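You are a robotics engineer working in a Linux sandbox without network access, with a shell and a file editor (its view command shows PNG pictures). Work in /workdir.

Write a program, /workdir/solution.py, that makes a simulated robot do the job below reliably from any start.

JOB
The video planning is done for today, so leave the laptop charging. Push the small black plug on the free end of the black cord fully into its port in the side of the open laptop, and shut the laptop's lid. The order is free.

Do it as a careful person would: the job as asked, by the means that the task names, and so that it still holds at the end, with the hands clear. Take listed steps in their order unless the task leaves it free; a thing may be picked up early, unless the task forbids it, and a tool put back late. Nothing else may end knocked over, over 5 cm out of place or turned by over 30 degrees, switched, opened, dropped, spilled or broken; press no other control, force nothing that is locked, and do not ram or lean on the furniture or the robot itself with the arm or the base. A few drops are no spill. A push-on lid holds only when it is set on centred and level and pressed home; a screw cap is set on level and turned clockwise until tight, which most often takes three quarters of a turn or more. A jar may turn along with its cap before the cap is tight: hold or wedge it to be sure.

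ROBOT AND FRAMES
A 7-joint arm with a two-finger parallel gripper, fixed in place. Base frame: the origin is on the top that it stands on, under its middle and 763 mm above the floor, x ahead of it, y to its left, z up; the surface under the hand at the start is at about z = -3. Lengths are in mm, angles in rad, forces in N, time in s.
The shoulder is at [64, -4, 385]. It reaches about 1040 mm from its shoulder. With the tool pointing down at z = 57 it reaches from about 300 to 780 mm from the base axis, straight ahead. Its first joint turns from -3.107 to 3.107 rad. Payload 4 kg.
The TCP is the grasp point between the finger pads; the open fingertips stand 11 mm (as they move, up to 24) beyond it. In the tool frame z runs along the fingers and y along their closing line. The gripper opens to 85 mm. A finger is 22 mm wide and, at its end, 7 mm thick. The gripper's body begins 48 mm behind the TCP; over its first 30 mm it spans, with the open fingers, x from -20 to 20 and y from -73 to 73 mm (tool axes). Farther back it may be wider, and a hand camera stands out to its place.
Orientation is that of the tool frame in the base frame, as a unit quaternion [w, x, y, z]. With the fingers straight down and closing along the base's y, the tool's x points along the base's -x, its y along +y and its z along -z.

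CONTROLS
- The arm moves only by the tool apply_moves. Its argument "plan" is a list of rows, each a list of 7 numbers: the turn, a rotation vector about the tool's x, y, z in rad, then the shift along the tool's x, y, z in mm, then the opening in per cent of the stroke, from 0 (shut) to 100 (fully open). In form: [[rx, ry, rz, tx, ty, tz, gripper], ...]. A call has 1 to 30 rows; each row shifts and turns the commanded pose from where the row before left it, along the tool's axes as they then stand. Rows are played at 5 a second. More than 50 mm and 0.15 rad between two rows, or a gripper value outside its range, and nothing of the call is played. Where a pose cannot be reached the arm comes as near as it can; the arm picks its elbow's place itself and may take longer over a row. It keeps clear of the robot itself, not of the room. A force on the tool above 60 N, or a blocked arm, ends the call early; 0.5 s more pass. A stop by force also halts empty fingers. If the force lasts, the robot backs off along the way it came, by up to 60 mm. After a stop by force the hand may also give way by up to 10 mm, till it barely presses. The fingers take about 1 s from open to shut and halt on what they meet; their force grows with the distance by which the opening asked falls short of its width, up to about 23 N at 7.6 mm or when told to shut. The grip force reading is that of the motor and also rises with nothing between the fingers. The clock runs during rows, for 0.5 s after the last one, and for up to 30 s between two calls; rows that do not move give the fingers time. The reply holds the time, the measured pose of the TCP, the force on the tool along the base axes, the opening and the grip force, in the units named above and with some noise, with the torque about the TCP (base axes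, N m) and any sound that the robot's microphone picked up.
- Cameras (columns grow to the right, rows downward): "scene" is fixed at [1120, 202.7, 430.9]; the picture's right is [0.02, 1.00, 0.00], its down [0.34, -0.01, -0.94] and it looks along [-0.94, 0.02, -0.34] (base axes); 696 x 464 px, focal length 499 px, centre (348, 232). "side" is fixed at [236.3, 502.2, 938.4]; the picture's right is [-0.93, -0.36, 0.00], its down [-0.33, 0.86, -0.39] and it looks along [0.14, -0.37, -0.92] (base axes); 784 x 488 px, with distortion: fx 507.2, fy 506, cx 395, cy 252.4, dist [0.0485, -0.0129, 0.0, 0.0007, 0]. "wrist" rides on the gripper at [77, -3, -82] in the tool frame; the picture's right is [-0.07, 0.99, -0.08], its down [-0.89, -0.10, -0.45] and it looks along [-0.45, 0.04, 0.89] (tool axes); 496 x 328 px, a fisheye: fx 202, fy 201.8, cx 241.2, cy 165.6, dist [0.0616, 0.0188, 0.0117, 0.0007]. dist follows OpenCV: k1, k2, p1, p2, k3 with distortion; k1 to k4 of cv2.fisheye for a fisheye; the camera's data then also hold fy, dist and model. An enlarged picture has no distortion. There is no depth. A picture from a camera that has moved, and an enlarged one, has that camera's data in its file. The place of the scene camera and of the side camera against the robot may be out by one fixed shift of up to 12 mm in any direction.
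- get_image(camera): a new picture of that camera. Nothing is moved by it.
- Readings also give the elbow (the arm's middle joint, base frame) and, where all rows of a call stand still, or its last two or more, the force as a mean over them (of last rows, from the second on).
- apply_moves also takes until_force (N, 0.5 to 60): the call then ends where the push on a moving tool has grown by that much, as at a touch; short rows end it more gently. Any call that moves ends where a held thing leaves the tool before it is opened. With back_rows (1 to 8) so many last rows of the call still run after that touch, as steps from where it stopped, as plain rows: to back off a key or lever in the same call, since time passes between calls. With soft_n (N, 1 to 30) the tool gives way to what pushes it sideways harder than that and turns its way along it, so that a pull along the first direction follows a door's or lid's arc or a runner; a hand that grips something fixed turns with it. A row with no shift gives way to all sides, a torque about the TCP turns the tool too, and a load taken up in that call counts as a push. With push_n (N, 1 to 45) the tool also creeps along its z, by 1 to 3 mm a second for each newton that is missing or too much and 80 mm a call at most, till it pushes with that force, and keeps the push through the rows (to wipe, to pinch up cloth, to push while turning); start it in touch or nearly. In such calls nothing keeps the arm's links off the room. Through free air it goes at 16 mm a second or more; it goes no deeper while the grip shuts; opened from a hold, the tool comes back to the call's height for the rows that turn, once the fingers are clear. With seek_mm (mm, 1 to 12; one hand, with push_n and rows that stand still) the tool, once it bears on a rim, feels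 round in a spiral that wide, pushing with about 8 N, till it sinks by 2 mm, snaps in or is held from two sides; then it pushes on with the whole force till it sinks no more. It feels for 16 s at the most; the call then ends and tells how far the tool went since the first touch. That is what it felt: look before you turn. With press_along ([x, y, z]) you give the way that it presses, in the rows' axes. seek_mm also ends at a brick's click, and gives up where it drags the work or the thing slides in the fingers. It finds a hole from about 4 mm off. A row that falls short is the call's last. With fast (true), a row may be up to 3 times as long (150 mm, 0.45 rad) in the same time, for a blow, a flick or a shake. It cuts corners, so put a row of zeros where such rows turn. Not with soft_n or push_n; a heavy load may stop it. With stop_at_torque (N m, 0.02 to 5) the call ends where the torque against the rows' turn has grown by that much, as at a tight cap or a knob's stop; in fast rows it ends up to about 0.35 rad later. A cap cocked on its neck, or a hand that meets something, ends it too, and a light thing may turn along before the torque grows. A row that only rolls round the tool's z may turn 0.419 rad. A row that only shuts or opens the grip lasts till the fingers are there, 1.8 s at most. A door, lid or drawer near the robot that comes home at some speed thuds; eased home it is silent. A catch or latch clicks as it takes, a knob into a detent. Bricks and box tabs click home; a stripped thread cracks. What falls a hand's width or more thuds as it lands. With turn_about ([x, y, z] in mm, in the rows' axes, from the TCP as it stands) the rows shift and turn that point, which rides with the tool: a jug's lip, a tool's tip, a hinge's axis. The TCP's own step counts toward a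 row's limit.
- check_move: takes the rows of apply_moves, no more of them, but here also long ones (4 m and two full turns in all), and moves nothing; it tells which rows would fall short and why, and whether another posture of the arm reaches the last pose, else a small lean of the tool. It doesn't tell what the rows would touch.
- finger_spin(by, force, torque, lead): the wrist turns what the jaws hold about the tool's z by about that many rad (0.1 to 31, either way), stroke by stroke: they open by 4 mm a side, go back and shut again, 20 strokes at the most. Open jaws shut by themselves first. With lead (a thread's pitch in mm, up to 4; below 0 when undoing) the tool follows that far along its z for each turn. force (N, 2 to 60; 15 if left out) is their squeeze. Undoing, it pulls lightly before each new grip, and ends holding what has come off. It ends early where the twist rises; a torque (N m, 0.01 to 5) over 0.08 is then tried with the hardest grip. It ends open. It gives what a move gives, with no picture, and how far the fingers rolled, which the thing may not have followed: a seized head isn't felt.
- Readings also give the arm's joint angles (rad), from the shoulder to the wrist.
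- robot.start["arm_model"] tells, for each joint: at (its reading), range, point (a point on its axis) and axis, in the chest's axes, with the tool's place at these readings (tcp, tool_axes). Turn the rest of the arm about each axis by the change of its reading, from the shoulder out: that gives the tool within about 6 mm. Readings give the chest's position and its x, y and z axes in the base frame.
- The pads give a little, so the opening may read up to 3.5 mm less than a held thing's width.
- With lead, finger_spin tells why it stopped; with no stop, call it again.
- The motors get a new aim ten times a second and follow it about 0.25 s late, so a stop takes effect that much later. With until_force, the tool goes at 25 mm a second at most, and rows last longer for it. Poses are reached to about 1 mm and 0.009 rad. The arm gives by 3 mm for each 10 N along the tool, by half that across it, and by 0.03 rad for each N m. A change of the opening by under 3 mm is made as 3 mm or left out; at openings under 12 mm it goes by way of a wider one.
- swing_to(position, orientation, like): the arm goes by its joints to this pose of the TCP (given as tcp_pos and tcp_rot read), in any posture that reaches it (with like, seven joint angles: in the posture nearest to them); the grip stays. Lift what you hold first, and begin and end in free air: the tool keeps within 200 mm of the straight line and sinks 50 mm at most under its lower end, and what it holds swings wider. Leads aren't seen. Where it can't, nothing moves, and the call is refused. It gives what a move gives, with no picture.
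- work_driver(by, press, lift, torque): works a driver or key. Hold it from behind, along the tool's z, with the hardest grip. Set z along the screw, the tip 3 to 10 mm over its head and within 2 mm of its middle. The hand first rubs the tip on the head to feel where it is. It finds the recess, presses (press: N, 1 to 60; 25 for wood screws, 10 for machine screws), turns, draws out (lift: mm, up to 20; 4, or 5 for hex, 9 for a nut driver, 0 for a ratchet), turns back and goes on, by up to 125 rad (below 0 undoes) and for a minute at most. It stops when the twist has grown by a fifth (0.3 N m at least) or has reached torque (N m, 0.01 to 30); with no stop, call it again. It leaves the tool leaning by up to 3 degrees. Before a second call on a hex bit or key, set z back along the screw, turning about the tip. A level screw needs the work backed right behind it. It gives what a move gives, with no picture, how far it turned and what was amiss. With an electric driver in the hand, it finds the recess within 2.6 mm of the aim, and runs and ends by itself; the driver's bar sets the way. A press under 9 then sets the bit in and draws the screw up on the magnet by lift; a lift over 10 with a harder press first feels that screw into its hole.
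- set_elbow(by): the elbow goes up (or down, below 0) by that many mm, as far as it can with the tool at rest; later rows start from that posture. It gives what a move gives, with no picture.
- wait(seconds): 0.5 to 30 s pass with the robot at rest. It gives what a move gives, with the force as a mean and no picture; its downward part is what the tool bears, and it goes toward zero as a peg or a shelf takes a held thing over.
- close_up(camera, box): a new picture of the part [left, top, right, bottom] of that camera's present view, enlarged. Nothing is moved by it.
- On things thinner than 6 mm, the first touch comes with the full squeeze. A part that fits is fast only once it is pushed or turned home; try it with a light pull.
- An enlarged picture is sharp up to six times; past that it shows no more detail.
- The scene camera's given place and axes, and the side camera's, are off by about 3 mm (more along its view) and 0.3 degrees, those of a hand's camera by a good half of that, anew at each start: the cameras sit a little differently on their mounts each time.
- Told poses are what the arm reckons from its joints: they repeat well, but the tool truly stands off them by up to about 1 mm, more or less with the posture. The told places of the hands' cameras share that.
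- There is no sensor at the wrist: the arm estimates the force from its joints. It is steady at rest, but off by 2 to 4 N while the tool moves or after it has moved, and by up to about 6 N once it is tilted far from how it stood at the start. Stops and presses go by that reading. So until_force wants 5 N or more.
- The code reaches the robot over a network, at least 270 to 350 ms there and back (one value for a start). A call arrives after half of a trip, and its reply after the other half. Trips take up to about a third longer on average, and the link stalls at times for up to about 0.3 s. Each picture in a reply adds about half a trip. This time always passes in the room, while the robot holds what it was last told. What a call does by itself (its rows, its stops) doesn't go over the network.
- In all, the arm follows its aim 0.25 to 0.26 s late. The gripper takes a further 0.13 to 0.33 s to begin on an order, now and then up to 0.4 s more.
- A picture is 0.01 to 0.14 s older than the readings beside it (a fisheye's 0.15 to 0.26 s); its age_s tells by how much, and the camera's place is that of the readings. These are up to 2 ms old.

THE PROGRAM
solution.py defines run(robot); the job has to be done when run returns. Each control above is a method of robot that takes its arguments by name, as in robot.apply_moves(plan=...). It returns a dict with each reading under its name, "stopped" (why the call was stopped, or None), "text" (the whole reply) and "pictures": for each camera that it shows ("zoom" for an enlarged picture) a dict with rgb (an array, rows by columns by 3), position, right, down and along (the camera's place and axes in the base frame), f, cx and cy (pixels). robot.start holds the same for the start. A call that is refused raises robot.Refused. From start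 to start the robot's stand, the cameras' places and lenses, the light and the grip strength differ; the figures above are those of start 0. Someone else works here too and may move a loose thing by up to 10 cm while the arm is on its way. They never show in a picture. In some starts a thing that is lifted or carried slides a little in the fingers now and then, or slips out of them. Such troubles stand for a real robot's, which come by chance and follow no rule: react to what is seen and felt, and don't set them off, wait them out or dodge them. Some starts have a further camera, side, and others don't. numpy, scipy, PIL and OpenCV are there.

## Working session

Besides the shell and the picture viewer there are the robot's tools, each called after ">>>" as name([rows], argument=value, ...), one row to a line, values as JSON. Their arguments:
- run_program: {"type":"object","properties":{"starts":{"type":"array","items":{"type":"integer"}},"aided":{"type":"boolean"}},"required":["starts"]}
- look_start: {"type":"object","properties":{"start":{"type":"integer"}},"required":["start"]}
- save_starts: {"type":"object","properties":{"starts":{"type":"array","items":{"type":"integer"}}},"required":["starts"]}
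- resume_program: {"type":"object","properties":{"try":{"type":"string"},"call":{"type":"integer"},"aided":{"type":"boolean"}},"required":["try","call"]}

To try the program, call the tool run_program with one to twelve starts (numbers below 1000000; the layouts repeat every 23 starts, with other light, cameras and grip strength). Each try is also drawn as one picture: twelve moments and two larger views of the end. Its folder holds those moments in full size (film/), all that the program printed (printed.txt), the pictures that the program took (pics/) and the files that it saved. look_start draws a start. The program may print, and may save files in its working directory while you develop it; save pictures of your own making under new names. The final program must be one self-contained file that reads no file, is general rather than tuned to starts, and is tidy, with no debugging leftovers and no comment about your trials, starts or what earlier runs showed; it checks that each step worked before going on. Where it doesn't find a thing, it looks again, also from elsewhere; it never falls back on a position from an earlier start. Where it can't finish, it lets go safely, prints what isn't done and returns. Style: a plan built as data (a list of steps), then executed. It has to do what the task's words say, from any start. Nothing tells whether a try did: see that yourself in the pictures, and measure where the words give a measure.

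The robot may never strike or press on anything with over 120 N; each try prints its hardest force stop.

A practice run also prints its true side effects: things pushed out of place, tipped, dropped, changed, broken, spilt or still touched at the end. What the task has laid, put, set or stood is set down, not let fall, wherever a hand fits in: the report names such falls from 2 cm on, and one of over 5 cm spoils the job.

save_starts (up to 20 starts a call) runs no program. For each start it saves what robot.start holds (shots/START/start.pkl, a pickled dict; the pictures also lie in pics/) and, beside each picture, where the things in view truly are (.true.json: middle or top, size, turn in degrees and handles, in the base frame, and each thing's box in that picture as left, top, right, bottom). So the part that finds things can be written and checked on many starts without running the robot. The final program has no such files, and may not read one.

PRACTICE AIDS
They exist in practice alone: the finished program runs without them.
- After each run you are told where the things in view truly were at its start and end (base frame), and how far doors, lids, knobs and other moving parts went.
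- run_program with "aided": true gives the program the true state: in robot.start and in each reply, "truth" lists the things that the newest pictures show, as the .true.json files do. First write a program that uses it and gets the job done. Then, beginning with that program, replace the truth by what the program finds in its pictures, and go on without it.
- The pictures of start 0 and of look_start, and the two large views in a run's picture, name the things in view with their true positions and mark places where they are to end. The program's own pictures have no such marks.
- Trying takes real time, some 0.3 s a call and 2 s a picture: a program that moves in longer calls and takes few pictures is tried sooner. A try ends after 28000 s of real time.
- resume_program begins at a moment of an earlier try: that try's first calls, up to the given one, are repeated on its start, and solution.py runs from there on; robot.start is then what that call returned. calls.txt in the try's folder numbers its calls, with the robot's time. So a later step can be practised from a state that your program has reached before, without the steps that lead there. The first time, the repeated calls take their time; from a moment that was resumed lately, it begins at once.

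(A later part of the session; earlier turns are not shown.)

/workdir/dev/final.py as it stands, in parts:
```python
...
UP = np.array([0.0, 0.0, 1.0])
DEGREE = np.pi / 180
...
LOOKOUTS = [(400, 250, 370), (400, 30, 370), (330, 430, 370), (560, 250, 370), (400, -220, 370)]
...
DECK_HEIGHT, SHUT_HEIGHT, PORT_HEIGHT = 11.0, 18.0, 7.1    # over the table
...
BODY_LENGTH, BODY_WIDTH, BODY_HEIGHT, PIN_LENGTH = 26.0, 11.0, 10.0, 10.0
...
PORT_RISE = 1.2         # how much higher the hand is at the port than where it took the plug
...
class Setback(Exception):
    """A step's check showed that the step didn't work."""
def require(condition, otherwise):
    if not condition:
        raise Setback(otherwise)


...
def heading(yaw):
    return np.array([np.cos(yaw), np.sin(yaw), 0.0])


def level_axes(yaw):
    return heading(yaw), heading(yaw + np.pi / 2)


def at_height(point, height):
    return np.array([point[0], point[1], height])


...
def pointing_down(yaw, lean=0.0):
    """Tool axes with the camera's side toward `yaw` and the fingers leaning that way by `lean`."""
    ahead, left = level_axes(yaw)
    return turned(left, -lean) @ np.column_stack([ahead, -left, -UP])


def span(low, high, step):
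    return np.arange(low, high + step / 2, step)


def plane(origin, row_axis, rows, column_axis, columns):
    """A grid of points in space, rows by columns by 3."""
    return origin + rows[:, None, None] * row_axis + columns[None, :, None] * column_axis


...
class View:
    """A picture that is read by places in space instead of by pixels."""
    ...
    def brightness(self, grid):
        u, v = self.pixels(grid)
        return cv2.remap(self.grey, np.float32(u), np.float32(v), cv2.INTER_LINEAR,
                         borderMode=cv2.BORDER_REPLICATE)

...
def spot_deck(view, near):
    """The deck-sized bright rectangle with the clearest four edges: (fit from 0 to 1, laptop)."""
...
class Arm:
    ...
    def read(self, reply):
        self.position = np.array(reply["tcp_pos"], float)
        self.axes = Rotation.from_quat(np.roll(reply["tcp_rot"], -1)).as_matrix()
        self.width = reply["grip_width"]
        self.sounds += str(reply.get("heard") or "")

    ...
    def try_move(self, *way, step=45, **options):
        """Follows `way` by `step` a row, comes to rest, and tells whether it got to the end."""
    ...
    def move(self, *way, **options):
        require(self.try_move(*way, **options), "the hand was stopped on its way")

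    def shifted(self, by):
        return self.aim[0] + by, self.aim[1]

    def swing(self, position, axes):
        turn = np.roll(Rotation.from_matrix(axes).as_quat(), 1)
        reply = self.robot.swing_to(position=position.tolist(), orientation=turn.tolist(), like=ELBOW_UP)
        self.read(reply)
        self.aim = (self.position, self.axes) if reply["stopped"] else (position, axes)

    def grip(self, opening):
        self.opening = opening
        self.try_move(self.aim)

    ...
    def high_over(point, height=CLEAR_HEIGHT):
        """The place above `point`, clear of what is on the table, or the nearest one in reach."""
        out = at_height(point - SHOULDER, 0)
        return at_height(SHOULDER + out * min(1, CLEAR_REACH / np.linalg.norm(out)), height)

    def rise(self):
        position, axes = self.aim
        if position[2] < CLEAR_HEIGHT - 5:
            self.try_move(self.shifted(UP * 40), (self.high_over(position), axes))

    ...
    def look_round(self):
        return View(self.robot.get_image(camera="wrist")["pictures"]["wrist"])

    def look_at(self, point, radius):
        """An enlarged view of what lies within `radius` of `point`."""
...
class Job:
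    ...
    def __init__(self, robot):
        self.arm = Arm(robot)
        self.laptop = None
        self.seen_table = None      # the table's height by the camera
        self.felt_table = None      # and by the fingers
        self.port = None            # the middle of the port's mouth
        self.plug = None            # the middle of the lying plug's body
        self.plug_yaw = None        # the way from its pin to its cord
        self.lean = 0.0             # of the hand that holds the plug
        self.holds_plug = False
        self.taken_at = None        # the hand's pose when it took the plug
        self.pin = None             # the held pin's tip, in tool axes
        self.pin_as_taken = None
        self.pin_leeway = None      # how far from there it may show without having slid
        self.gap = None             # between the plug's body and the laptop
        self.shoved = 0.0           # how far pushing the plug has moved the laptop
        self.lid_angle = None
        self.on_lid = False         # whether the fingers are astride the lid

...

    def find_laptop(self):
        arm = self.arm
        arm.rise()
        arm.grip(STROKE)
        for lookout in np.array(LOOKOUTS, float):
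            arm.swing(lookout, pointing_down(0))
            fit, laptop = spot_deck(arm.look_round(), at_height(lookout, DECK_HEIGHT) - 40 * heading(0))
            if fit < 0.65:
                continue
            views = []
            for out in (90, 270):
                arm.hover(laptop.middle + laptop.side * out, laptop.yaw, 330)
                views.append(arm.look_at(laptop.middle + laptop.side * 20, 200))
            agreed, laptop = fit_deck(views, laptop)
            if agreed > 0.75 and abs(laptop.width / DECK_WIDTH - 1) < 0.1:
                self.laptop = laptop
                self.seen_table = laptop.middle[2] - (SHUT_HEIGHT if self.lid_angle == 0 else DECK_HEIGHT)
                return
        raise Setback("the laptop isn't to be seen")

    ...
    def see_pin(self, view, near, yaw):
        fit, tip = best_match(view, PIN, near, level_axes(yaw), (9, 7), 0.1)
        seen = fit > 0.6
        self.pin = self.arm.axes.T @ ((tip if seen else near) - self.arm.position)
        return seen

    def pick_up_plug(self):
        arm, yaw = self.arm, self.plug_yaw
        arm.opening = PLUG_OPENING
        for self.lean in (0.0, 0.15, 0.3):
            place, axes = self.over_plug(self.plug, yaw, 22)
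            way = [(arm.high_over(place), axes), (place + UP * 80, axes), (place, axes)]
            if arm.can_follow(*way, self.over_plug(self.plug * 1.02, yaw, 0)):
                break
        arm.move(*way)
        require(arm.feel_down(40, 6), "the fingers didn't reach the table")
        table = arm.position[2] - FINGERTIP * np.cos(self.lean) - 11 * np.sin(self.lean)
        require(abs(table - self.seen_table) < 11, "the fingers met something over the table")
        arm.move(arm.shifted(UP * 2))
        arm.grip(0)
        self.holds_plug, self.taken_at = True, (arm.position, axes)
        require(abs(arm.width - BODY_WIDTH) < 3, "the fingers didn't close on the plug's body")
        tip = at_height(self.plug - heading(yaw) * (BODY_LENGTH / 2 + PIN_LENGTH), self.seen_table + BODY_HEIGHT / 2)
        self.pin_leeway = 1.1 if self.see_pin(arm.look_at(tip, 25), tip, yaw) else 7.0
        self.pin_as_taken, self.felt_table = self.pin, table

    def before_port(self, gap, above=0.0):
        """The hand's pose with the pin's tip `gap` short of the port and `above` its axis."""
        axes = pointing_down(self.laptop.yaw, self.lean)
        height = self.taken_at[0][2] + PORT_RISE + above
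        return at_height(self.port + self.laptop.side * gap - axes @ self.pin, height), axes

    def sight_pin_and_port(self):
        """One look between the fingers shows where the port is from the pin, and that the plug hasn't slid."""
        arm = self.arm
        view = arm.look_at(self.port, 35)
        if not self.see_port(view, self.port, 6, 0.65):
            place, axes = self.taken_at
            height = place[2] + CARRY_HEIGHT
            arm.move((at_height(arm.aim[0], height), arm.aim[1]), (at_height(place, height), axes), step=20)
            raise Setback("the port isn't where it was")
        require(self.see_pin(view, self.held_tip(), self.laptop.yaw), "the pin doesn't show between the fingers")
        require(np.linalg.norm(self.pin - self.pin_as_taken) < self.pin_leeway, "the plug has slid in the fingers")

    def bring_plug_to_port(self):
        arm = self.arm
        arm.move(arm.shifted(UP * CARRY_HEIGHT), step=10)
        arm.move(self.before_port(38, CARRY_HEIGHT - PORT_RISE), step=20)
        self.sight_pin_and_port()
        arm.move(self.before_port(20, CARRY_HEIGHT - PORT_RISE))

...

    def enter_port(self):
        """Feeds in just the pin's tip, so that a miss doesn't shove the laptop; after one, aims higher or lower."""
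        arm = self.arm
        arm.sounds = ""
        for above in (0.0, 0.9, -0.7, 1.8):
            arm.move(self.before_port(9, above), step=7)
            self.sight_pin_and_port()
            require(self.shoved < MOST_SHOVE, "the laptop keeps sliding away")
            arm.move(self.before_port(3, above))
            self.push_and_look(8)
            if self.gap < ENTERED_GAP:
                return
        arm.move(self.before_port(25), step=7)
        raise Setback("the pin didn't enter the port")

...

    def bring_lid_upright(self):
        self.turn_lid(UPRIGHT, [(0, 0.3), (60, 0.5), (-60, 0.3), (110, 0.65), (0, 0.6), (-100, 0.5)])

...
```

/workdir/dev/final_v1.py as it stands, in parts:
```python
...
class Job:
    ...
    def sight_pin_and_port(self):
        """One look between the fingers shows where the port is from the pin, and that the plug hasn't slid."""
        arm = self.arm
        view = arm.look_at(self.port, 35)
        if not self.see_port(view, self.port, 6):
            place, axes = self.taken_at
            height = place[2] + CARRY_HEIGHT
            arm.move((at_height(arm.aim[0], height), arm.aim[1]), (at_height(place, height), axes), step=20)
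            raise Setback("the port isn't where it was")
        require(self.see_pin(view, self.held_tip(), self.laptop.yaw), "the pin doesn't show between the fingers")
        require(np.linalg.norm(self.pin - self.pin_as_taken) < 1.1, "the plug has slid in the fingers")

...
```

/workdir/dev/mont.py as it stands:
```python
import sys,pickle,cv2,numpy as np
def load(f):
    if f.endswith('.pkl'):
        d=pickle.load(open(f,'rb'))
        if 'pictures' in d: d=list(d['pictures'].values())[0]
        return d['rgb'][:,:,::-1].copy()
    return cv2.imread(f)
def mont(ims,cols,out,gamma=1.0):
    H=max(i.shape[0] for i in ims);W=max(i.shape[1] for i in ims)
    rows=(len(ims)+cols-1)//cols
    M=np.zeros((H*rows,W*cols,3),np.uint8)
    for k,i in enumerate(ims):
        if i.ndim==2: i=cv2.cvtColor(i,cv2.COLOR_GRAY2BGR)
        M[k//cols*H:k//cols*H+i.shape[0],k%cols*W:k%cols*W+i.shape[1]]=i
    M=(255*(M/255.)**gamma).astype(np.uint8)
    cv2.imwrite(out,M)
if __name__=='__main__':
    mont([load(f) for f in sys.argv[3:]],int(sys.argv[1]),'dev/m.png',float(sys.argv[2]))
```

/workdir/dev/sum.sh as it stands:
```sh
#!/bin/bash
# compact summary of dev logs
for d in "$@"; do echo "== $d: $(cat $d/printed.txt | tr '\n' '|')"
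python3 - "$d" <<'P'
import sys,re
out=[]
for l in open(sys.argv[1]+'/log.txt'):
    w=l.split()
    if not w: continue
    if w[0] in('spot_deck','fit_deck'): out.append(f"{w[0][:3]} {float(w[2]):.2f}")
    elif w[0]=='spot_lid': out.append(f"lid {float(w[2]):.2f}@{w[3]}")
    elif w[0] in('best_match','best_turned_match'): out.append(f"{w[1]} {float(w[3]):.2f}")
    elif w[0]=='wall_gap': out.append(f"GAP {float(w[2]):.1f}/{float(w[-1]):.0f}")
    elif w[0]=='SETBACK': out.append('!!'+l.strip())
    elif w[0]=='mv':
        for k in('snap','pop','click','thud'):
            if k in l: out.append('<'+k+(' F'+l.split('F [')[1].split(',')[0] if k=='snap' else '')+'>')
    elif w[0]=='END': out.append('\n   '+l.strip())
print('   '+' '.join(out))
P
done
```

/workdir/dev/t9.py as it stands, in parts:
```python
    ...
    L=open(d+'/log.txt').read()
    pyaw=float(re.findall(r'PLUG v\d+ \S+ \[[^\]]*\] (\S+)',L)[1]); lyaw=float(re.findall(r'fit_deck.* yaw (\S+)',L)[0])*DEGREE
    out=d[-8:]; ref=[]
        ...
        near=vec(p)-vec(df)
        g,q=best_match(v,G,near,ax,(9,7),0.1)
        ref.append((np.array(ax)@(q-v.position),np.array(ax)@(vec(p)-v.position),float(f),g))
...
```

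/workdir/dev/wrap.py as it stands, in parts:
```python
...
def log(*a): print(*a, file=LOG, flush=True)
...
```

```bash
cd /workdir && python3 - <<'E'
s=open('dev/final.py').read()
def rep(a,b,n=1):
    global s
    assert s.count(a)==n,(a,s.count(a))
    s=s.replace(a,b)
rep("        self.pin_leeway = 1.1 if self.see_pin(arm.look_at(tip, 25), tip, yaw) else 7.0\n","        self.see_pin(arm.look_at(tip, 25), tip, yaw)\n")
rep("        self.pin_leeway = None      # how far from there it may show without having slid\n","")
rep("< self.pin_leeway,","< 1.1,")
rep("seen = fit > 0.6","seen = fit > 0.35")
rep('''        arm = self.arm
        view = arm.look_at(self.port, 35)
''','''        arm = self.arm
        require(arm.width > BODY_WIDTH - 3, "the plug has slipped out of the fingers")
        view = arm.look_at(self.port, 35)
''')
open('dev/final.py','w').write(s)
E
cat > dev/h1.py <<'E'

SEEN = Counter()
def HOOK(name, job):
    SEEN[name] += 1; n = SEEN[name]; arm = job.arm
    global PORT_RISE
    if name == 'find_laptop' and n == 1:
        for l in LOOKOUTS[::-1]:
            try:
                arm.swing(np.array(l, float), pointing_down(0)); spot_deck(arm.look_round(), at_height(l, DECK_HEIGHT) - 40 * heading(0))
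            except Exception as e: log('  SETBACK lookout', l, repr(e))
    if name == 'pick_up_plug' and n == 1: job.plug = job.plug + np.array([10., 35, 0])
    if name == 'bring_plug_to_port' and n == 1:
        arm.move(arm.shifted(UP * 17)); arm.grip(28); arm.grip(0); arm.aim = (arm.aim[0], arm.aim[1])
    if name == 'bring_plug_to_port' and n == 2: job.port = job.port + np.array([20., -40, 0])
    if name == 'enter_port' and n == 1: PORT_RISE = 3.4
    if name == 'enter_port' and n == 2: PORT_RISE = 1.2
    if name == 'bring_lid_upright' and n == 1: job.lid_angle -= 14 * DEGREE
E
cat dev/final.py dev/wrap.py dev/h1.py > solution.py
```

```text
(no output)
```

>>> run_program(starts=[117,1], aided=true)

```text
start 117: the program ran to its end; ended at 370 s after 241 calls; force stops 0; side effects: none; picture: runs/025_start117/film.png
truly, at the start (base frame, mm): charging plug middle [575.0, 319.0, -4.0], turned 87.0 degrees; laptop lid middle [308.0, 437.0, 82.0], turned to 127.4 degrees (shut 0.0, open 127.0); u key middle [321.0, 317.0, 3.0], slid to -0.0 (shut 0.0, open 1.0); eight key middle [331.0, 336.0, 3.0], slid to -0.0 (shut 0.0, open 1.0); seven key middle [312.0, 336.0, 3.0], slid to -0.0 (shut 0.0, open 1.0); eject key middle [321.0, 350.0, 3.0], slid to -0.0 (shut 0.0, open 1.0); i key middle [340.0, 317.0, 3.0], slid to -0.0 (shut 0.0, open 1.0); y key middle [302.0, 317.0, 3.0], slid to -0.0 (shut 0.0, open 1.0); play key middle [340.0, 350.0, 3.0], slid to -0.0 (shut 0.0, open 1.0); backup key middle [302.0, 350.0, 3.0], slid to -0.0 (shut 0.0, open 1.0); nine key middle [350.0, 335.0, 3.0], slid to -0.0 (shut 0.0, open 1.0); six key middle [293.0, 336.0, 3.0], slid to -0.0 (shut 0.0, open 1.0); j key middle [326.0, 299.0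, 3.0], slid to -0.0 (shut 0.0, open 1.0); h key middle [307.0, 299.0, 3.0], slid to -0.0 (shut 0.0, open 1.0); k key middle [345.0, 299.0, 3.0], slid to -0.0 (shut 0.0, open 1.0); o key middle [359.0, 317.0, 3.0], slid to -0.0 (shut 0.0, open 1.0)
truly, at the end (base frame, mm): charging plug middle [465.0, 319.0, -2.0], turned 90.0 degrees; laptop lid middle [299.0, 261.0, 7.0], turned to -0.0 degrees (shut 0.0, open 127.0); zero key middle [362.0, 332.0, 3.0], slid to -0.0 (shut 0.0, open 1.0); p key middle [371.0, 313.0, 3.0], slid to -0.0 (shut 0.0, open 1.0); minus key middle [381.0, 331.0, 3.0], slid to -0.0 (shut 0.0, open 1.0); o key middle [352.0, 313.0, 3.0], slid to -0.0 (shut 0.0, open 1.0); mute key middle [372.0, 346.0, 3.0], slid to -0.0 (shut 0.0, open 1.0); left bracket key middle [390.0, 313.0, 3.0], slid to -0.0 (shut 0.0, open 1.0); mark key middle [353.0, 346.0, 3.0], slid to -0.0 (shut 0.0, open 1.0); nine key middle [343.0, 332.0, 3.0], slid to -0.0 (shut 0.0, open 1.0); volume down key middle [391.0, 345.0, 3.0], slid to -0.0 (shut 0.0, open 1.0); semicolon key middle [376.0, 295.0, 3.0], slid to -0.0 (shut 0.0, open 1.0); equals key middle [400.0, 331.0, 3.0], slid to -0.0 (shut 0.0, open 1.0); l key middle [357.0, 295.0, 3.0], slid to -0.0 (shut 0.0, open 1.0); i key middle [333.0, 313.0, 3.0], slid to -0.0 (shut 0.0, open 1.0); quote key middle [395.0, 294.0, 3.0], slid to -0.0 (shut 0.0, open 1.0)
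truly, parts that move: laptop lid turns from 0 (shut) to 127 (open) degrees: 127.4 at the start, -0 to 127.4 on the way, -0 at the end; u key slides from 0 (shut) to 1 (open) mm: -0 at the start, -0 to -0 on the way, -0 at the end; eight key slides from 0 (shut) to 1 (open) mm: -0 at the start, -0 to -0 on the way, -0 at the end; seven key slides from 0 (shut) to 1 (open) mm: -0 at the start, -0 to -0 on the way, -0 at the end; eject key slides from 0 (shut) to 1 (open) mm: -0 at the start, -0 to -0 on the way, -0 at the end; i key slides from 0 (shut) to 1 (open) mm: -0 at the start, -0 to -0 on the way, -0 at the end; y key slides from 0 (shut) to 1 (open) mm: -0 at the start, -0 to -0 on the way, -0 at the end; play key slides from 0 (shut) to 1 (open) mm: -0 at the start, -0 to -0 on the way, -0 at the end
pick_up_plug: the fingers didn't close on the plug's body
bring_plug_to_port: the plug has slipped out of the fingers
bring_plug_to_port: the port isn't where it was
bring_plug_to_port: the plug has slid in the fingers
enter_port: the plug has slid in the fingers
bring_lid_upright: the fingers didn't close on the lid
The plug is home and the lid is shut.

start 1: the program ran to its end; ended at 273 s after 164 calls; force stops 0; side effects: none; picture: runs/025_start1/film.png
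truly, at the start (base frame, mm): charging plug middle [633.0, 260.0, -4.0], turned 56.0 degrees; laptop lid middle [394.0, 380.0, 82.0], turned to 127.4 degrees (shut 0.0, open 127.0); delete key middle [446.0, 198.0, 2.0], slid to -0.0 (shut 0.0, open 1.0); left arrow key middle [464.0, 196.0, 2.0], slid to -0.0 (shut 0.0, open 1.0); full stop key middle [443.0, 217.0, 2.0], slid to -0.0 (shut 0.0, open 1.0); slash key middle [462.0, 214.0, 2.0], slid to -0.0 (shut 0.0, open 1.0); right alt key middle [424.0, 200.0, 2.0], slid to -0.0 (shut 0.0, open 1.0); comma key middle [424.0, 219.0, 2.0], slid to -0.0 (shut 0.0, open 1.0); semicolon key middle [454.0, 234.0, 2.0], slid to -0.0 (shut 0.0, open 1.0); up arrow key middle [484.0, 198.0, 2.0], slid to -0.0 (shut 0.0, open 1.0); down arrow key middle [483.0, 189.0, 2.0], slid to -0.0 (shut 0.0, open 1.0); l key middle [436.0, 236.0, 2.0], slid to -0.0 (shut 0.0, open 1.0); quote key middle [473.0, 232.0, 2.0], slid to -0.0 (shut 0.0, open 1.0); right shift key middle [492.0, 211.0, 2.0], slid to -0.0 (shut 0.0, open 1.0); m key middle [405.0, 221.0, 2.0], slid to -0.0 (shut 0.0, open 1.0); k key middle [417.0, 238.0, 2.0], slid to -0.0 (shut 0.0, open 1.0)
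truly, at the end (base frame, mm): charging plug middle [539.0, 249.0, -3.0], turned 84.0 degrees; laptop lid middle [369.0, 208.0, 7.0], turned to -0.0 degrees (shut 0.0, open 127.0); p key middle [446.0, 253.0, 2.0], slid to -0.0 (shut 0.0, open 1.0); minus key middle [457.0, 270.0, 2.0], slid to -0.0 (shut 0.0, open 1.0); left bracket key middle [464.0, 251.0, 2.0], slid to -0.0 (shut 0.0, open 1.0); zero key middle [438.0, 272.0, 2.0], slid to -0.0 (shut 0.0, open 1.0); o key middle [427.0, 255.0, 2.0], slid to -0.0 (shut 0.0, open 1.0); semicolon key middle [448.0, 234.0, 2.0], slid to -0.0 (shut 0.0, open 1.0); mute key middle [449.0, 285.0, 2.0], slid to -0.0 (shut 0.0, open 1.0); equals key middle [476.0, 268.0, 2.0], slid to -0.0 (shut 0.0, open 1.0); l key middle [429.0, 236.0, 2.0], slid to -0.0 (shut 0.0, open 1.0); volume down key middle [468.0, 283.0, 2.0], slid to -0.0 (shut 0.0, open 1.0); quote key middle [467.0, 232.0, 2.0], slid to -0.0 (shut 0.0, open 1.0); nine key middle [419.0, 274.0, 2.0], slid to -0.0 (shut 0.0, open 1.0); mark key middle [430.0, 287.0, 2.0], slid to -0.0 (shut 0.0, open 1.0); right bracket key middle [483.0, 249.0, 2.0], slid to -0.0 (shut 0.0, open 1.0)
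truly, parts that move: laptop lid turns from 0 (shut) to 127 (open) degrees: 127.4 at the start, -0 to 127.4 on the way, -0 at the end; delete key slides from 0 (shut) to 1 (open) mm: -0 at the start, -0 to -0 on the way, -0 at the end; left arrow key slides from 0 (shut) to 1 (open) mm: -0 at the start, -0 to -0 on the way, -0 at the end; full stop key slides from 0 (shut) to 1 (open) mm: -0 at the start, -0 to -0 on the way, -0 at the end; slash key slides from 0 (shut) to 1 (open) mm: -0 at the start, -0 to -0 on the way, -0 at the end; right alt key slides from 0 (shut) to 1 (open) mm: -0 at the start, -0 to -0 on the way, -0 at the end; comma key slides from 0 (shut) to 1 (open) mm: -0 at the start, -0 to -0 on the way, -0 at the end; semicolon key slides from 0 (shut) to 1 (open) mm: -0 at the start, -0 to -0 on the way, -0 at the end
pick_up_plug: the fingers didn't close on the plug's body
bring_plug_to_port: the plug has slipped out of the fingers
bring_plug_to_port: the port isn't where it was
bring_lid_upright: the fingers didn't close on the lid
The plug is home and the lid is shut.
```

```bash
cd /workdir && cp dev/final.py solution.py; dev/sum.sh runs/025_*
```

```text
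== runs/025_start1: pick_up_plug: the fingers didn't close on the plug's body|bring_plug_to_port: the plug has slipped out of the fingers|bring_plug_to_port: the port isn't where it was|bring_lid_upright: the fingers didn't close on the lid|The plug is home and the lid is shut.|
   spo 0.13 spo 0.99 spo 0.97 spo 1.00 spo 0.93 spo 0.93 fit 1.00 PORT 0.96 PLUG 0.96 PLUG 0.96 !!SETBACK Setback("the fingers didn't close on the plug's body") PLUG 0.96 PLUG 0.96 PIN 0.96 !!SETBACK Setback('the plug has slipped out of the fingers') spo 0.93 fit 1.00 PORT 0.96 PLUG 0.93 PLUG 0.97 PIN 0.96 PORT 0.00 !!SETBACK Setback("the port isn't where it was") spo 0.93 fit 1.00 PORT 0.96 PLUG 0.95 PLUG 0.97 PIN 0.96 PORT 0.98 PIN 0.96 PORT 0.94 PIN 0.97 GAP 6.6/1 <snap F1.3> GAP 0.5/10 BODY 0.98 GAP 0.5/10 spo 0.93 fit 1.00 lid 0.84@2.247 !!SETBACK Setback("the fingers didn't close on the lid") spo 0.93 fit 1.00 lid 0.84@2.243 <click> BODY 0.98 GAP 0.2/8 
   END 272.4 piv [380.0, 312.0, 2.0] lid -0.0 (-0.000) plug [539.0, 249.0, -3.0] -6.0 tilt 90 seat -0.0
== runs/025_start117: pick_up_plug: the fingers didn't close on the plug's body|bring_plug_to_port: the plug has slipped out of the fingers|bring_plug_to_port: the port isn't where it was|bring_plug_to_port: the plug has slid in the fingers|enter_port: the plug has slid in the fingers|bring_lid_upright: the fingers didn't close on the lid|The plug is home and the lid is shut.|
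   spo 0.13 spo 0.96 spo 0.99 spo 0.97 spo 1.00 spo 1.00 fit 1.00 PORT 0.96 PLUG 0.94 PLUG 0.98 !!SETBACK Setback("the fingers didn't close on the plug's body") PLUG 0.94 PLUG 0.98 PIN 0.97 !!SETBACK Setback('the plug has slipped out of the fingers') spo 1.00 fit 1.00 PORT 0.96 PLUG 0.96 PLUG 0.98 PIN 0.97 PORT 0.30 !!SETBACK Setback("the port isn't where it was") spo 1.00 fit 1.00 PORT 0.96 PLUG 0.94 PLUG 0.98 PIN 0.97 PORT 0.98 PIN 0.98 !!SETBACK Setback('the plug has slid in the fingers') spo 1.00 fit 1.00 PORT 0.96 PLUG 0.96 PLUG 0.98 PIN 0.96 PORT 0.98 PIN 0.98 PORT 0.96 PIN 0.99 GAP 9.8/1 PORT 0.87 PIN 0.98 GAP 9.7/2 PORT 0.85 PIN 0.99 GAP 9.5/3 PORT 0.88 PIN 0.99 !!SETBACK Setback('the plug has slid in the fingers') spo 0.97 fit 1.00 PORT 0.96 PLUG 0.96 PLUG 0.98 PIN 0.97 PORT 0.98 PIN 0.98 PORT 0.82 PIN 0.97 GAP 9.8/4 PORT 0.93 PIN 0.98 GAP 6.1/4 <snap F3.5> GAP 0.0/11 BODY 0.98 GAP 0.5/9 spo 0.98 fit 1.00 lid 0.81@2.243 !!SETBACK Setback("the fingers didn't close on the lid") spo 0.98 fit 1.00 lid 0.81@2.238 <click> BODY 0.98 GAP 0.6/9 
   END 369.5 piv [301.0, 366.0, 2.0] lid -0.0 (-0.000) plug [465.0, 319.0, -2.0] 0.0 tilt 90 seat -0.5
```

```bash
cd /workdir; awk '/^bring_plug/{n++} n>=3' runs/025_start117/log.txt | awk '/^(bring_plug|enter_port|push_plug)/{p=1} /^(find_|make_sure|pick_up)/{p=0} p||/PIN/' | sed 's/best_match//; s/      mv//; s/lid 127.4 (2.224)//' | cut -c1-125 | sed -n '1,6p;10,100p'
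```

```text
bring_plug_to_port t 156.4 piv [307.0, 369.0, 2.0]  plug [568.0, 318.0, -4.0] 3.0 tilt 90 seat 96.5
 [573.1, 318.1, 33.7] F [0.2, 1.5, -0.1] w 10.8  
 [526.0, 322.3, 33.4] F [-0.3, 2.4, 0.4] w 10.8  
     PORT v31 0.978 [459.3  321.93  -2.11] [-0.01 -0.6   0.4 ]
     PIN v31 0.978 [496.32 321.74  11.82] [-0.51 -0.99  0.  ]
  SETBACK Setback('the plug has slid in the fingers')
     PIN v38 0.964 [497.4  322.04  -4.4 ] [-1.3   0.49  0.  ]
bring_plug_to_port t 198.0 piv [307.0, 369.0, 2.0]  plug [521.0, 322.0, -4.0] 1.0 tilt 90 seat 49.5
 [526.9, 321.9, 34.1] F [-0.7, 1.3, -0.9] w 10.8  
 [526.8, 321.2, 33.5] F [0.7, -0.9, -1.9] w 10.8  
     PORT v39 0.977 [459.16 322.76  -2.5 ] [ 0.   0.4 -0.2]
     PIN v39 0.982 [497.2  321.91  12.5 ] [-0.2  0.4  0. ]
 [509.1, 321.5, 33.4] F [0.0, -1.0, 0.2] w 10.8  
enter_port t 202.8 piv [307.0, 369.0, 2.0]  plug [504.0, 322.0, 13.0] 0.0 tilt 90 seat 32.5
 [497.8, 322.0, 19.8] F [1.6, 1.7, 1.6] w 10.8  
     PORT v40 0.957 [459.39 321.95  -2.3 ] [-0.01 -0.8   0.  ]
     PIN v40 0.989 [468.6 322.6  -1.2] [ 0.4 -0.1  0. ]
 [491.2, 320.9, 20.2] F [-0.3, 0.7, -0.3] w 10.8  
 [486.9, 320.4, 20.8] F [4.9, 1.1, -0.4] w 10.8  
    wall_gap v41 9.800 1.354 
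 [495.7, 320.7, 20.2] F [-2.2, 1.0, 0.4] w 10.8  
     PORT v42 0.866 [458.04 321.97  -2.9 ] [ 0.   0.  -0.6]
     PIN v42 0.984 [466.4  321.41  -0.8 ] [-0.1  0.1  0. ]
 [490.6, 320.4, 20.3] F [0.7, 0.8, 0.6] w 10.8  
 [486.7, 320.3, 21.5] F [6.9, -0.6, -2.3] w 10.8  
    wall_gap v43 9.700 2.159 
 [495.3, 320.9, 18.2] F [-1.7, -0.8, 0.0] w 10.8  
     PORT v44 0.851 [457.89 322.16  -2.7 ] [ 0.   0.2 -0.4]
     PIN v44 0.986 [465.86 321.47  -2.74] [-0.1 -0.2  0. ]
 [490.6, 321.6, 19.5] F [-0.9, -0.7, 0.1] w 10.8  
 [486.4, 320.6, 19.6] F [3.3, -1.1, 1.7] w 10.8  
    wall_gap v45 9.500 2.843 
 [495.4, 321.4, 21.7] F [1.4, 1.3, 0.8] w 10.8  
     PORT v46 0.879 [457.64 321.96  -2.7 ] [-0.  -0.2 -0.4]
     PIN v46 0.989 [464.4  321.83   0.7 ] [-1.6  -0.08  0.  ]
  SETBACK Setback('the plug has slid in the fingers')
 [495.2, 321.3, 16.7] F [1.3, 0.3, 1.0] w 10.8  
 [495.2, 321.3, 16.6] F [1.6, 0.5, 0.5] w 27.6  
 [495.7, 321.3, 289.8] F [0.6, 1.6, -1.1] w 27.6  
     PIN v53 0.971 [465.57 321.19  -5.17] [-1.6 -0.1  0. ]
bring_plug_to_port t 256.0 piv [307.0, 369.0, 2.0]  plug [490.0, 321.0, -4.0] 0.0 tilt 90 seat 18.5
 [494.9, 321.6, 34.0] F [0.1, -0.6, 0.6] w 11.1  
 [524.8, 321.8, 34.1] F [-1.1, 0.1, -0.6] w 11.1  
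     PORT v54 0.980 [457.44 322.07  -3.27] [-0.  -0.2 -0.2]
     PIN v54 0.982 [495.35 321.85  11.7 ] [-0.3  0.   0. ]
 [507.3, 321.3, 34.1] F [0.3, 0.6, -1.3] w 10.8  
enter_port t 261.0 piv [307.0, 369.0, 2.0]  plug [503.0, 322.0, 14.0] 0.0 tilt 90 seat 31.5
 [496.1, 321.5, 17.7] F [0.4, 1.8, 1.0] w 10.8  
     PORT v55 0.822 [457.68 322.47  -2.67] [0.01 0.4  0.4 ]
     PIN v55 0.972 [466.66 322.25  -4.7 ] [0.01 0.7  0.  ]
 [489.5, 321.5, 17.8] F [0.6, 0.2, -0.5] w 10.8  
 [485.6, 320.5, 18.4] F [4.8, -1.6, -2.3] w 10.8  
    wall_gap v56 9.800 3.525 
 [495.1, 321.4, 18.6] F [-0.2, 1.4, 0.3] w 10.8  
     PORT v57 0.927 [456.55 322.08  -3.87] [-0.01 -0.4  -0.8 ]
     PIN v57 0.980 [465.66 321.94  -3.8 ] [-0.01 -0.4   0.  ]
 [490.3, 321.4, 18.8] F [-0.6, 0.1, -0.2] w 10.8  
 [482.2, 321.4, 18.6] F [1.5, -0.3, -0.5] w 10.8  
    wall_gap v58 6.100 4.195 
push_plug_home t 270.4 piv [306.0, 369.0, 2.0]  plug [478.0, 322.0, -2.0] -1.0 tilt 89 seat 7.5
 [469.5, 320.5, 18.5] F [3.5, -0.6, -2.1] w 10.8 snap 
    wall_gap v59 0.000 10.737 
 [469.5, 320.6, 18.5] F [2.2, -2.0, -1.0] w 10.8  
 [468.6, 321.9, 18.5] F [0.8, 0.0, -0.7] w 27.6  
```

```bash
cd /workdir && cat > dev/t8.py <<'E'
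import sys,pickle,re; sys.path.insert(0,'dev')
from final import *
import mont
ims=[]
for spec in sys.argv[1:]:
    d,ns=spec.split(':'); L=open(f'runs/{d}/log.txt').read()
    yaw=float(re.findall(r'fit_deck.* yaw (\S+)',L)[0])*DEGREE; a,b=level_axes(yaw)
    ports=[(int(n),np.array(p.split(),float)) for n,p in re.findall(r'PORT v(\d+) \S+ \[([^\]]*)\]',L)]
    for n in map(int,ns.split(',')):
        port=[p for k,p in ports if k<=n][-1]
        v=View(pickle.load(open(f'runs/{d}/v{n}.pkl','rb'))['pictures']['zoom'])
        g=v.brightness(plane(port,a,span(-6,12,0.06),b,span(-6,6,0.06)))
        im=cv2.cvtColor(np.uint8(255*(g/255)**0.5),cv2.COLOR_GRAY2BGR); im[::4,100]=(0,0,255); im[100,::4]=(0,0,255); ims.append(im)
mont.mont(ims,8,'dev/m.png')
E
python3 dev/t8.py 025_start117:41,43,45,55,56,57,58
```

```text
(no output)
```

View /workdir/dev/m.png

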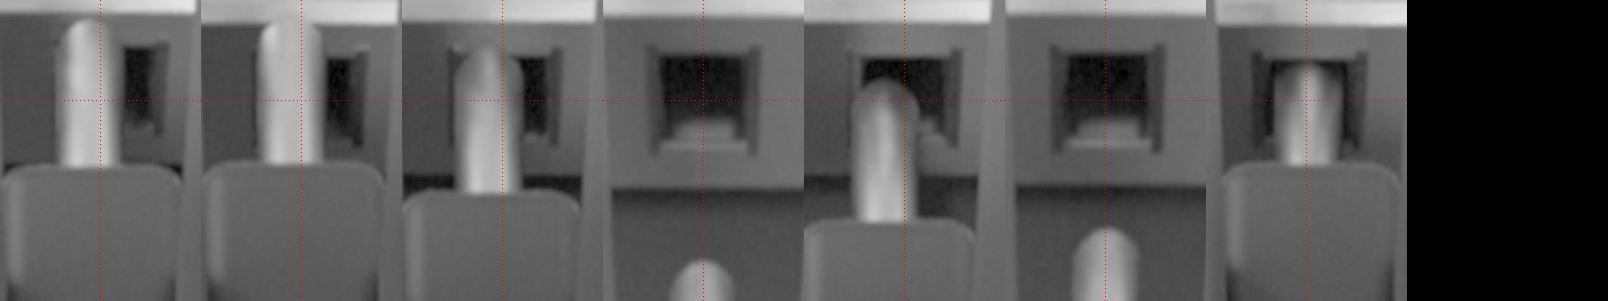

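```bash
cd /workdir && python3 - <<'E'
s=open('dev/final.py').read()
def rep(a,b,n=1):
    global s
    assert s.count(a)==n,(a,s.count(a))
    s=s.replace(a,b)
rep("PORT_RISE = 1.2 ","PORT_RISE = 1.8 ")
rep("(0.0, 0.9, -0.7, 1.8)","(0.0, 0.4, -0.4, 0.9, -0.9)")
rep("np.linalg.norm(self.pin - self.pin_as_taken) < 1.1","abs(self.pin[0] - self.pin_as_taken[0]) < 1.3")
open('dev/final.py','w').write(s)
E
cat > dev/h2.py <<'E'

SEEN = Counter()
def HOOK(name, job):
    SEEN[name] += 1; n = SEEN[name]; arm = job.arm
    if name == 'bring_plug_to_port' and n == 1:
        x = job.plug[0]
        by, yaw = ((95, 30, 0), 0.3) if x > 660 else ((-40, 90, 0), 1.0) if x > 590 else ((-50, -85, 0), -0.6)
        STATE['x'] = x
        arm.move(arm.shifted(UP * 17)); arm.try_move((arm.aim[0] + np.array(by), pointing_down(yaw, 0.25 if x > 660 else 0)), step=15)
        raise Setback('injected move')
    if name == 'make_sure_of_plug' and n == 2 and STATE['x'] < 590:
        place, axes = job.before_port(-10); arm.opening = 28
        arm.move((arm.high_over(place), axes), (place + UP * 20, axes)); arm.move((place, axes), step=4); arm.grip(0)
        arm.move(job.before_port(8), step=4); arm.move(job.before_port(8, -1.5)); arm.grip(28); arm.rise()
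E
cat dev/final.py dev/wrap.py dev/h2.py > solution.py
```

```text
(no output)
```

>>> run_program(starts=[114,10,119], aided=true)

```text
start 114: the program ran to its end; ended at 360 s after 221 calls; force stops 0; side effects: none; picture: runs/026_start114/film.png
truly, at the start (base frame, mm): charging plug middle [677.0, 298.0, 2.0], turned 94.0 degrees; laptop lid middle [393.0, 381.0, 92.0], turned to 123.8 degrees (shut 0.0, open 127.0); right arrow key middle [509.0, 203.0, 9.0], slid to -0.0 (shut 0.0, open 1.0); down arrow key middle [490.0, 200.0, 9.0], slid to -0.0 (shut 0.0, open 1.0); up arrow key middle [490.0, 208.0, 9.0], slid to -0.0 (shut 0.0, open 1.0); right shift key middle [498.0, 222.0, 9.0], slid to -0.0 (shut 0.0, open 1.0); left arrow key middle [471.0, 205.0, 9.0], slid to -0.0 (shut 0.0, open 1.0); enter key middle [504.0, 240.0, 9.0], slid to -0.0 (shut 0.0, open 1.0); slash key middle [467.0, 224.0, 9.0], slid to -0.0 (shut 0.0, open 1.0); delete key middle [452.0, 207.0, 9.0], slid to -0.0 (shut 0.0, open 1.0); quote key middle [478.0, 242.0, 9.0], slid to -0.0 (shut 0.0, open 1.0); full stop key middle [449.0, 225.0, 9.0], slid to -0.0 (shut 0.0, open 1.0); backslash key middle [513.0, 258.0, 9.0], slid to -0.0 (shut 0.0, open 1.0); sealed hardener bottle middle [458.0, -52.0, 72.0], turned 179.0 degrees; right alt key middle [431.0, 208.0, 9.0], slid to -0.0 (shut 0.0, open 1.0); right bracket key middle [494.0, 259.0, 9.0], slid to -0.0 (shut 0.0, open 1.0)
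truly, at the end (base frame, mm): charging plug middle [740.0, 349.0, 7.0], turned 85.0 degrees; laptop lid middle [381.0, 214.0, 13.0], turned to -0.0 degrees (shut 0.0, open 127.0); trackpad middle [377.0, 157.0, 8.0], slid to -0.0 (shut 0.0, open 1.0); space key middle [371.0, 213.0, 9.0], slid to -0.0 (shut 0.0, open 1.0); b key middle [373.0, 231.0, 9.0], slid to -0.0 (shut 0.0, open 1.0); n key middle [392.0, 230.0, 9.0], slid to -0.0 (shut 0.0, open 1.0); v key middle [354.0, 232.0, 9.0], slid to -0.0 (shut 0.0, open 1.0); right alt key middle [431.0, 208.0, 9.0], slid to -0.0 (shut 0.0, open 1.0); left alt key middle [312.0, 217.0, 9.0], slid to -0.0 (shut 0.0, open 1.0); m key middle [411.0, 228.0, 9.0], slid to -0.0 (shut 0.0, open 1.0); c key middle [335.0, 234.0, 9.0], slid to -0.0 (shut 0.0, open 1.0); laptop middle [381.0, 216.0, 3.0], turned -4.0 degrees; h key middle [384.0, 249.0, 9.0], slid to -0.0 (shut 0.0, open 1.0); g key middle [365.0, 250.0, 9.0], slid to -0.0 (shut 0.0, open 1.0); comma key middle [430.0, 227.0, 9.0], slid to -0.0 (shut 0.0, open 1.0); x key middle [316.0, 235.0, 9.0], slid to -0.0 (shut 0.0, open 1.0)
truly, parts that move: laptop lid turns from 0 (shut) to 127 (open) degrees: 123.8 at the start, -0 to 124.8 on the way, -0 at the end; right arrow key slides from 0 (shut) to 1 (open) mm: -0 at the start, -0 to -0 on the way, -0 at the end; down arrow key slides from 0 (shut) to 1 (open) mm: -0 at the start, -0 to -0 on the way, -0 at the end; up arrow key slides from 0 (shut) to 1 (open) mm: -0 at the start, -0 to -0 on the way, -0 at the end; right shift key slides from 0 (shut) to 1 (open) mm: -0 at the start, -0 to -0 on the way, -0 at the end; left arrow key slides from 0 (shut) to 1 (open) mm: -0 at the start, -0 to -0 on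 the way, -0 at the end; enter key slides from 0 (shut) to 1 (open) mm: -0 at the start, -0 to -0 on the way, -0 at the end; slash key slides from 0 (shut) to 1 (open) mm: -0 at the start, -0 to -0 on the way, -0 at the end
bring_plug_to_port: injected move
enter_port: the port isn't where it was
enter_port: the port isn't where it was
enter_port: the port isn't where it was
enter_port: the port isn't where it was
enter_port: the port isn't where it was
Not done: plug the charger in (the port isn't where it was).

start 10: the program ran to its end; ended at 164 s after 95 calls; force stops 0; side effects: none; picture: runs/026_start10/film.png
truly, at the start (base frame, mm): charging plug middle [606.0, 331.0, 3.0], turned 153.0 degrees; laptop lid middle [302.0, 458.0, 89.0], turned to 127.4 degrees (shut 0.0, open 127.0); escape key middle [182.0, 367.0, 10.0], slid to -0.0 (shut 0.0, open 1.0); dim key middle [205.0, 367.0, 10.0], slid to -0.0 (shut 0.0, open 1.0); backtick key middle [177.0, 352.0, 10.0], slid to -0.0 (shut 0.0, open 1.0); one key middle [196.0, 353.0, 10.0], slid to -0.0 (shut 0.0, open 1.0); bright key middle [224.0, 368.0, 10.0], slid to -0.0 (shut 0.0, open 1.0); two key middle [215.0, 354.0, 10.0], slid to -0.0 (shut 0.0, open 1.0); tab key middle [183.0, 334.0, 10.0], slid to -0.0 (shut 0.0, open 1.0); page back key middle [243.0, 369.0, 10.0], slid to -0.0 (shut 0.0, open 1.0); q key middle [207.0, 335.0, 10.0], slid to -0.0 (shut 0.0, open 1.0); three key middle [234.0, 354.0, 10.0], slid to -0.0 (shut 0.0, open 1.0); w key middle [226.0, 336.0, 10.0], slid to -0.0 (shut 0.0, open 1.0); caps lock key middle [186.0, 316.0, 10.0], slid to -0.0 (shut 0.0, open 1.0); page forward key middle [262.0, 369.0, 10.0], slid to -0.0 (shut 0.0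, open 1.0); four key middle [253.0, 355.0, 10.0], slid to -0.0 (shut 0.0, open 1.0)
truly, at the end (base frame, mm): charging plug middle [468.0, 350.0, 5.0], turned 92.0 degrees; laptop lid middle [306.0, 285.0, 14.0], turned to -0.0 degrees (shut 0.0, open 127.0); p key middle [375.0, 340.0, 10.0], slid to -0.0 (shut 0.0, open 1.0); left bracket key middle [394.0, 341.0, 10.0], slid to -0.0 (shut 0.0, open 1.0); minus key middle [384.0, 359.0, 10.0], slid to -0.0 (shut 0.0, open 1.0); semicolon key middle [380.0, 322.0, 10.0], slid to -0.0 (shut 0.0, open 1.0); zero key middle [365.0, 359.0, 10.0], slid to -0.0 (shut 0.0, open 1.0); o key middle [356.0, 340.0, 10.0], slid to -0.0 (shut 0.0, open 1.0); equals key middle [403.0, 360.0, 10.0], slid to -0.0 (shut 0.0, open 1.0); quote key middle [399.0, 323.0, 10.0], slid to -0.0 (shut 0.0, open 1.0); l key middle [361.0, 322.0, 10.0], slid to -0.0 (shut 0.0, open 1.0); mute key middle [374.0, 373.0, 10.0], slid to -0.0 (shut 0.0, open 1.0); right bracket key middle [413.0, 342.0, 10.0], slid to -0.0 (shut 0.0, open 1.0); volume down key middle [393.0, 374.0, 10.0], slid to -0.0 (shut 0.0, open 1.0); nine key middle [346.0, 358.0, 10.0], slid to -0.0 (shut 0.0, open 1.0); mark key middle [355.0, 372.0, 10.0], slid to -0.0 (shut 0.0, open 1.0)
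truly, parts that move: laptop lid turns from 0 (shut) to 127 (open) degrees: 127.4 at the start, -0 to 127.4 on the way, -0 at the end; escape key slides from 0 (shut) to 1 (open) mm: -0 at the start, -0 to -0 on the way, -0 at the end; dim key slides from 0 (shut) to 1 (open) mm: -0 at the start, -0 to -0 on the way, -0 at the end; backtick key slides from 0 (shut) to 1 (open) mm: -0 at the start, -0 to -0 on the way, -0 at the end; one key slides from 0 (shut) to 1 (open) mm: -0 at the start, -0 to -0 on the way, -0 at the end; bright key slides from 0 (shut) to 1 (open) mm: -0 at the start, -0 to -0 on the way, -0 at the end; two key slides from 0 (shut) to 1 (open) mm: -0 at the start, -0 to -0 on the way, -0 at the end; tab key slides from 0 (shut) to 1 (open) mm: -0 at the start, -0 to -0 on the way, -0 at the end
bring_plug_to_port: injected move
The plug is home and the lid is shut.

start 119: the program ran to its end; ended at 172 s after 102 calls; force stops 0; side effects: none; picture: runs/026_start119/film.png
truly, at the start (base frame, mm): charging plug middle [547.0, 329.0, 3.0], turned 70.0 degrees; laptop lid middle [302.0, 426.0, 89.0], turned to 127.4 degrees (shut 0.0, open 127.0); right arrow key middle [438.0, 257.0, 9.0], slid to -0.0 (shut 0.0, open 1.0); right shift key middle [426.0, 275.0, 9.0], slid to -0.0 (shut 0.0, open 1.0); enter key middle [430.0, 294.0, 9.0], slid to -0.0 (shut 0.0, open 1.0); up arrow key middle [419.0, 261.0, 9.0], slid to -0.0 (shut 0.0, open 1.0); down arrow key middle [420.0, 252.0, 9.0], slid to -0.0 (shut 0.0, open 1.0); backslash key middle [436.0, 313.0, 9.0], slid to -0.0 (shut 0.0, open 1.0); right bracket key middle [417.0, 312.0, 9.0], slid to -0.0 (shut 0.0, open 1.0); quote key middle [404.0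, 292.0, 9.0], slid to -0.0 (shut 0.0, open 1.0); left arrow key middle [401.0, 255.0, 9.0], slid to -0.0 (shut 0.0, open 1.0); backspace key middle [430.0, 331.0, 9.0], slid to -0.0 (shut 0.0, open 1.0); slash key middle [395.0, 274.0, 9.0], slid to -0.0 (shut 0.0, open 1.0); power key middle [434.0, 345.0, 9.0], slid to -0.0 (shut 0.0, open 1.0); left bracket key middle [398.0, 311.0, 9.0], slid to -0.0 (shut 0.0, open 1.0); equals key middle [406.0, 330.0, 9.0], slid to -0.0 (shut 0.0, open 1.0)
truly, at the end (base frame, mm): charging plug middle [484.0, 321.0, 3.0], turned 88.0 degrees; laptop lid middle [303.0, 254.0, 14.0], turned to -0.0 degrees (shut 0.0, open 127.0); p key middle [372.0, 310.0, 9.0], slid to -0.0 (shut 0.0, open 1.0); minus key middle [381.0, 329.0, 9.0], slid to -0.0 (shut 0.0, open 1.0); left bracket key middle [391.0, 311.0, 9.0], slid to -0.0 (shut 0.0, open 1.0); zero key middle [362.0, 328.0, 9.0], slid to -0.0 (shut 0.0, open 1.0); semicolon key middle [378.0, 292.0, 9.0], slid to -0.0 (shut 0.0, open 1.0); equals key middle [400.0, 330.0, 9.0], slid to -0.0 (shut 0.0, open 1.0); o key middle [353.0, 309.0, 9.0], slid to -0.0 (shut 0.0, open 1.0); mute key middle [371.0, 342.0, 9.0], slid to -0.0 (shut 0.0, open 1.0); volume down key middle [390.0, 343.0, 9.0], slid to -0.0 (shut 0.0, open 1.0); quote key middle [397.0, 293.0, 9.0], slid to -0.0 (shut 0.0, open 1.0); right bracket key middle [410.0, 312.0, 9.0], slid to -0.0 (shut 0.0, open 1.0); l key middle [359.0, 291.0, 9.0], slid to -0.0 (shut 0.0, open 1.0); mark key middle [352.0, 342.0, 9.0], slid to -0.0 (shut 0.0, open 1.0); nine key middle [343.0, 327.0, 9.0], slid to -0.0 (shut 0.0, open 1.0)
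truly, parts that move: laptop lid turns from 0 (shut) to 127 (open) degrees: 127.4 at the start, -0 to 127.4 on the way, -0 at the end; right arrow key slides from 0 (shut) to 1 (open) mm: -0 at the start, -0 to -0 on the way, -0 at the end; right shift key slides from 0 (shut) to 1 (open) mm: -0 at the start, -0 to -0 on the way, -0 at the end; enter key slides from 0 (shut) to 1 (open) mm: -0 at the start, -0 to -0 on the way, -0 at the end; up arrow key slides from 0 (shut) to 1 (open) mm: -0 at the start, -0 to -0 on the way, -0 at the end; down arrow key slides from 0 (shut) to 1 (open) mm: -0 at the start, -0 to -0 on the way, -0 at the end; backslash key slides from 0 (shut) to 1 (open) mm: -0 at the start, -0 to -0 on the way, -0 at the end; right bracket key slides from 0 (shut) to 1 (open) mm: -0 at the start, -0 to -0 on the way, -0 at the end
bring_plug_to_port: injected move
The plug is home and the lid is shut.
```

```bash
cd /workdir && cp dev/final.py solution.py; dev/sum.sh runs/026_* | grep -v ==; grep -h "^pick_up" runs/026_*/log.txt | cut -d')' -f2
```

```text
   spo 1.00 fit 1.00 PORT 0.96 PLUG 0.92 PLUG 0.97 PIN 0.77 !!SETBACK Setback('injected move') spo 1.00 fit 1.00 PORT 0.95 PLUG 0.95 PLUG 0.97 PIN 0.65 PORT 0.98 PIN 0.96 PORT 0.90 PIN 0.97 GAP 5.6/1 <snap F7.4> GAP 0.0/4 BODY 0.97 GAP 0.6/2 spo 1.00 fit 1.00 lid 0.75@2.251 <click> BODY 0.97 GAP 0.6/1 
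   END 163.2 piv [302.0, 390.0, 9.0] lid -0.0 (-0.000) plug [468.0, 350.0, 5.0] 2.0 tilt 90 seat -0.7
   spo 1.00 fit 1.00 PORT 0.96 PLUG 0.97 PLUG 0.98 PIN 0.93 !!SETBACK Setback('injected move') spo 1.00 fit 1.00 PORT 0.95 PLUG 0.87 PLUG 0.94 PIN 0.90 PORT 0.91 PIN 0.95 PORT 0.52 !!SETBACK Setback("the port isn't where it was") spo 1.00 fit 1.00 PORT 0.97 PLUG 0.80 PLUG 0.92 PIN 0.86 PORT 0.93 PIN 0.92 PORT 0.44 !!SETBACK Setback("the port isn't where it was") spo 1.00 fit 1.00 PORT 0.97 PLUG 0.78 PLUG 0.93 PIN 0.81 PORT 0.92 PIN 0.92 PORT 0.42 !!SETBACK Setback("the port isn't where it was") spo 1.00 fit 1.00 PORT 0.96 PLUG 0.79 PLUG 0.91 PIN 0.78 PORT 0.93 PIN 0.90 PORT 0.43 !!SETBACK Setback("the port isn't where it was") spo 1.00 fit 1.00 PORT 0.97 PLUG 0.81 PLUG 0.91 PIN 0.73 PORT 0.93 PIN 0.90 PORT 0.55 !!SETBACK Setback("the port isn't where it was") spo 1.00 fit 1.00 lid 0.78@2.177 <click> 
   END 360.2 piv [389.0, 319.0, 8.0] lid -0.0 (-0.000) plug [740.0, 349.0, 7.0] -5.0 tilt 71 seat 183.0
   spo 0.99 fit 1.00 PORT 0.94 PLUG 0.97 PLUG 0.97 PIN 0.96 !!SETBACK Setback('injected move') spo 1.00 fit 1.00 PORT 0.95 PLUG 0.95 PLUG 0.98 PIN 0.96 PORT 0.97 PIN 0.96 PORT 0.88 PIN 0.97 GAP 6.6/1 <snap F6.4> GAP 0.1/8 BODY 0.98 GAP 0.6/7 spo 1.00 fit 1.00 lid 0.84@2.234 <click> <pop> BODY 0.98 GAP 0.0/-12 
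   END 171.6 piv [299.0, 359.0, 8.0] lid -0.0 (-0.000) plug [484.0, 321.0, 3.0] -2.0 tilt 90 seat 18.3
 plug [606.0, 331.0, 3.0] 63.0 tilt 90 seat 134.4
 plug [567.0, 420.0, 3.0] 57.0 tilt 90 seat 99.0
 plug [677.0, 298.0, 2.0] 4.0 tilt 90 seat 123.8
 plug [764.0, 335.0, 6.0] -19.0 tilt 73 seat 208.0
 plug [748.0, 339.0, 6.0] -16.0 tilt 72 seat 191.7
 plug [747.0, 341.0, 7.0] -13.0 tilt 71 seat 190.6
 plug [744.0, 344.0, 7.0] -10.0 tilt 71 seat 187.4
 plug [743.0, 346.0, 7.0] -8.0 tilt 71 seat 186.3
 plug [547.0, 329.0, 3.0] -20.0 tilt 90 seat 75.2
 plug [498.0, 249.0, 3.0] -7.0 tilt 90 seat 22.3
```

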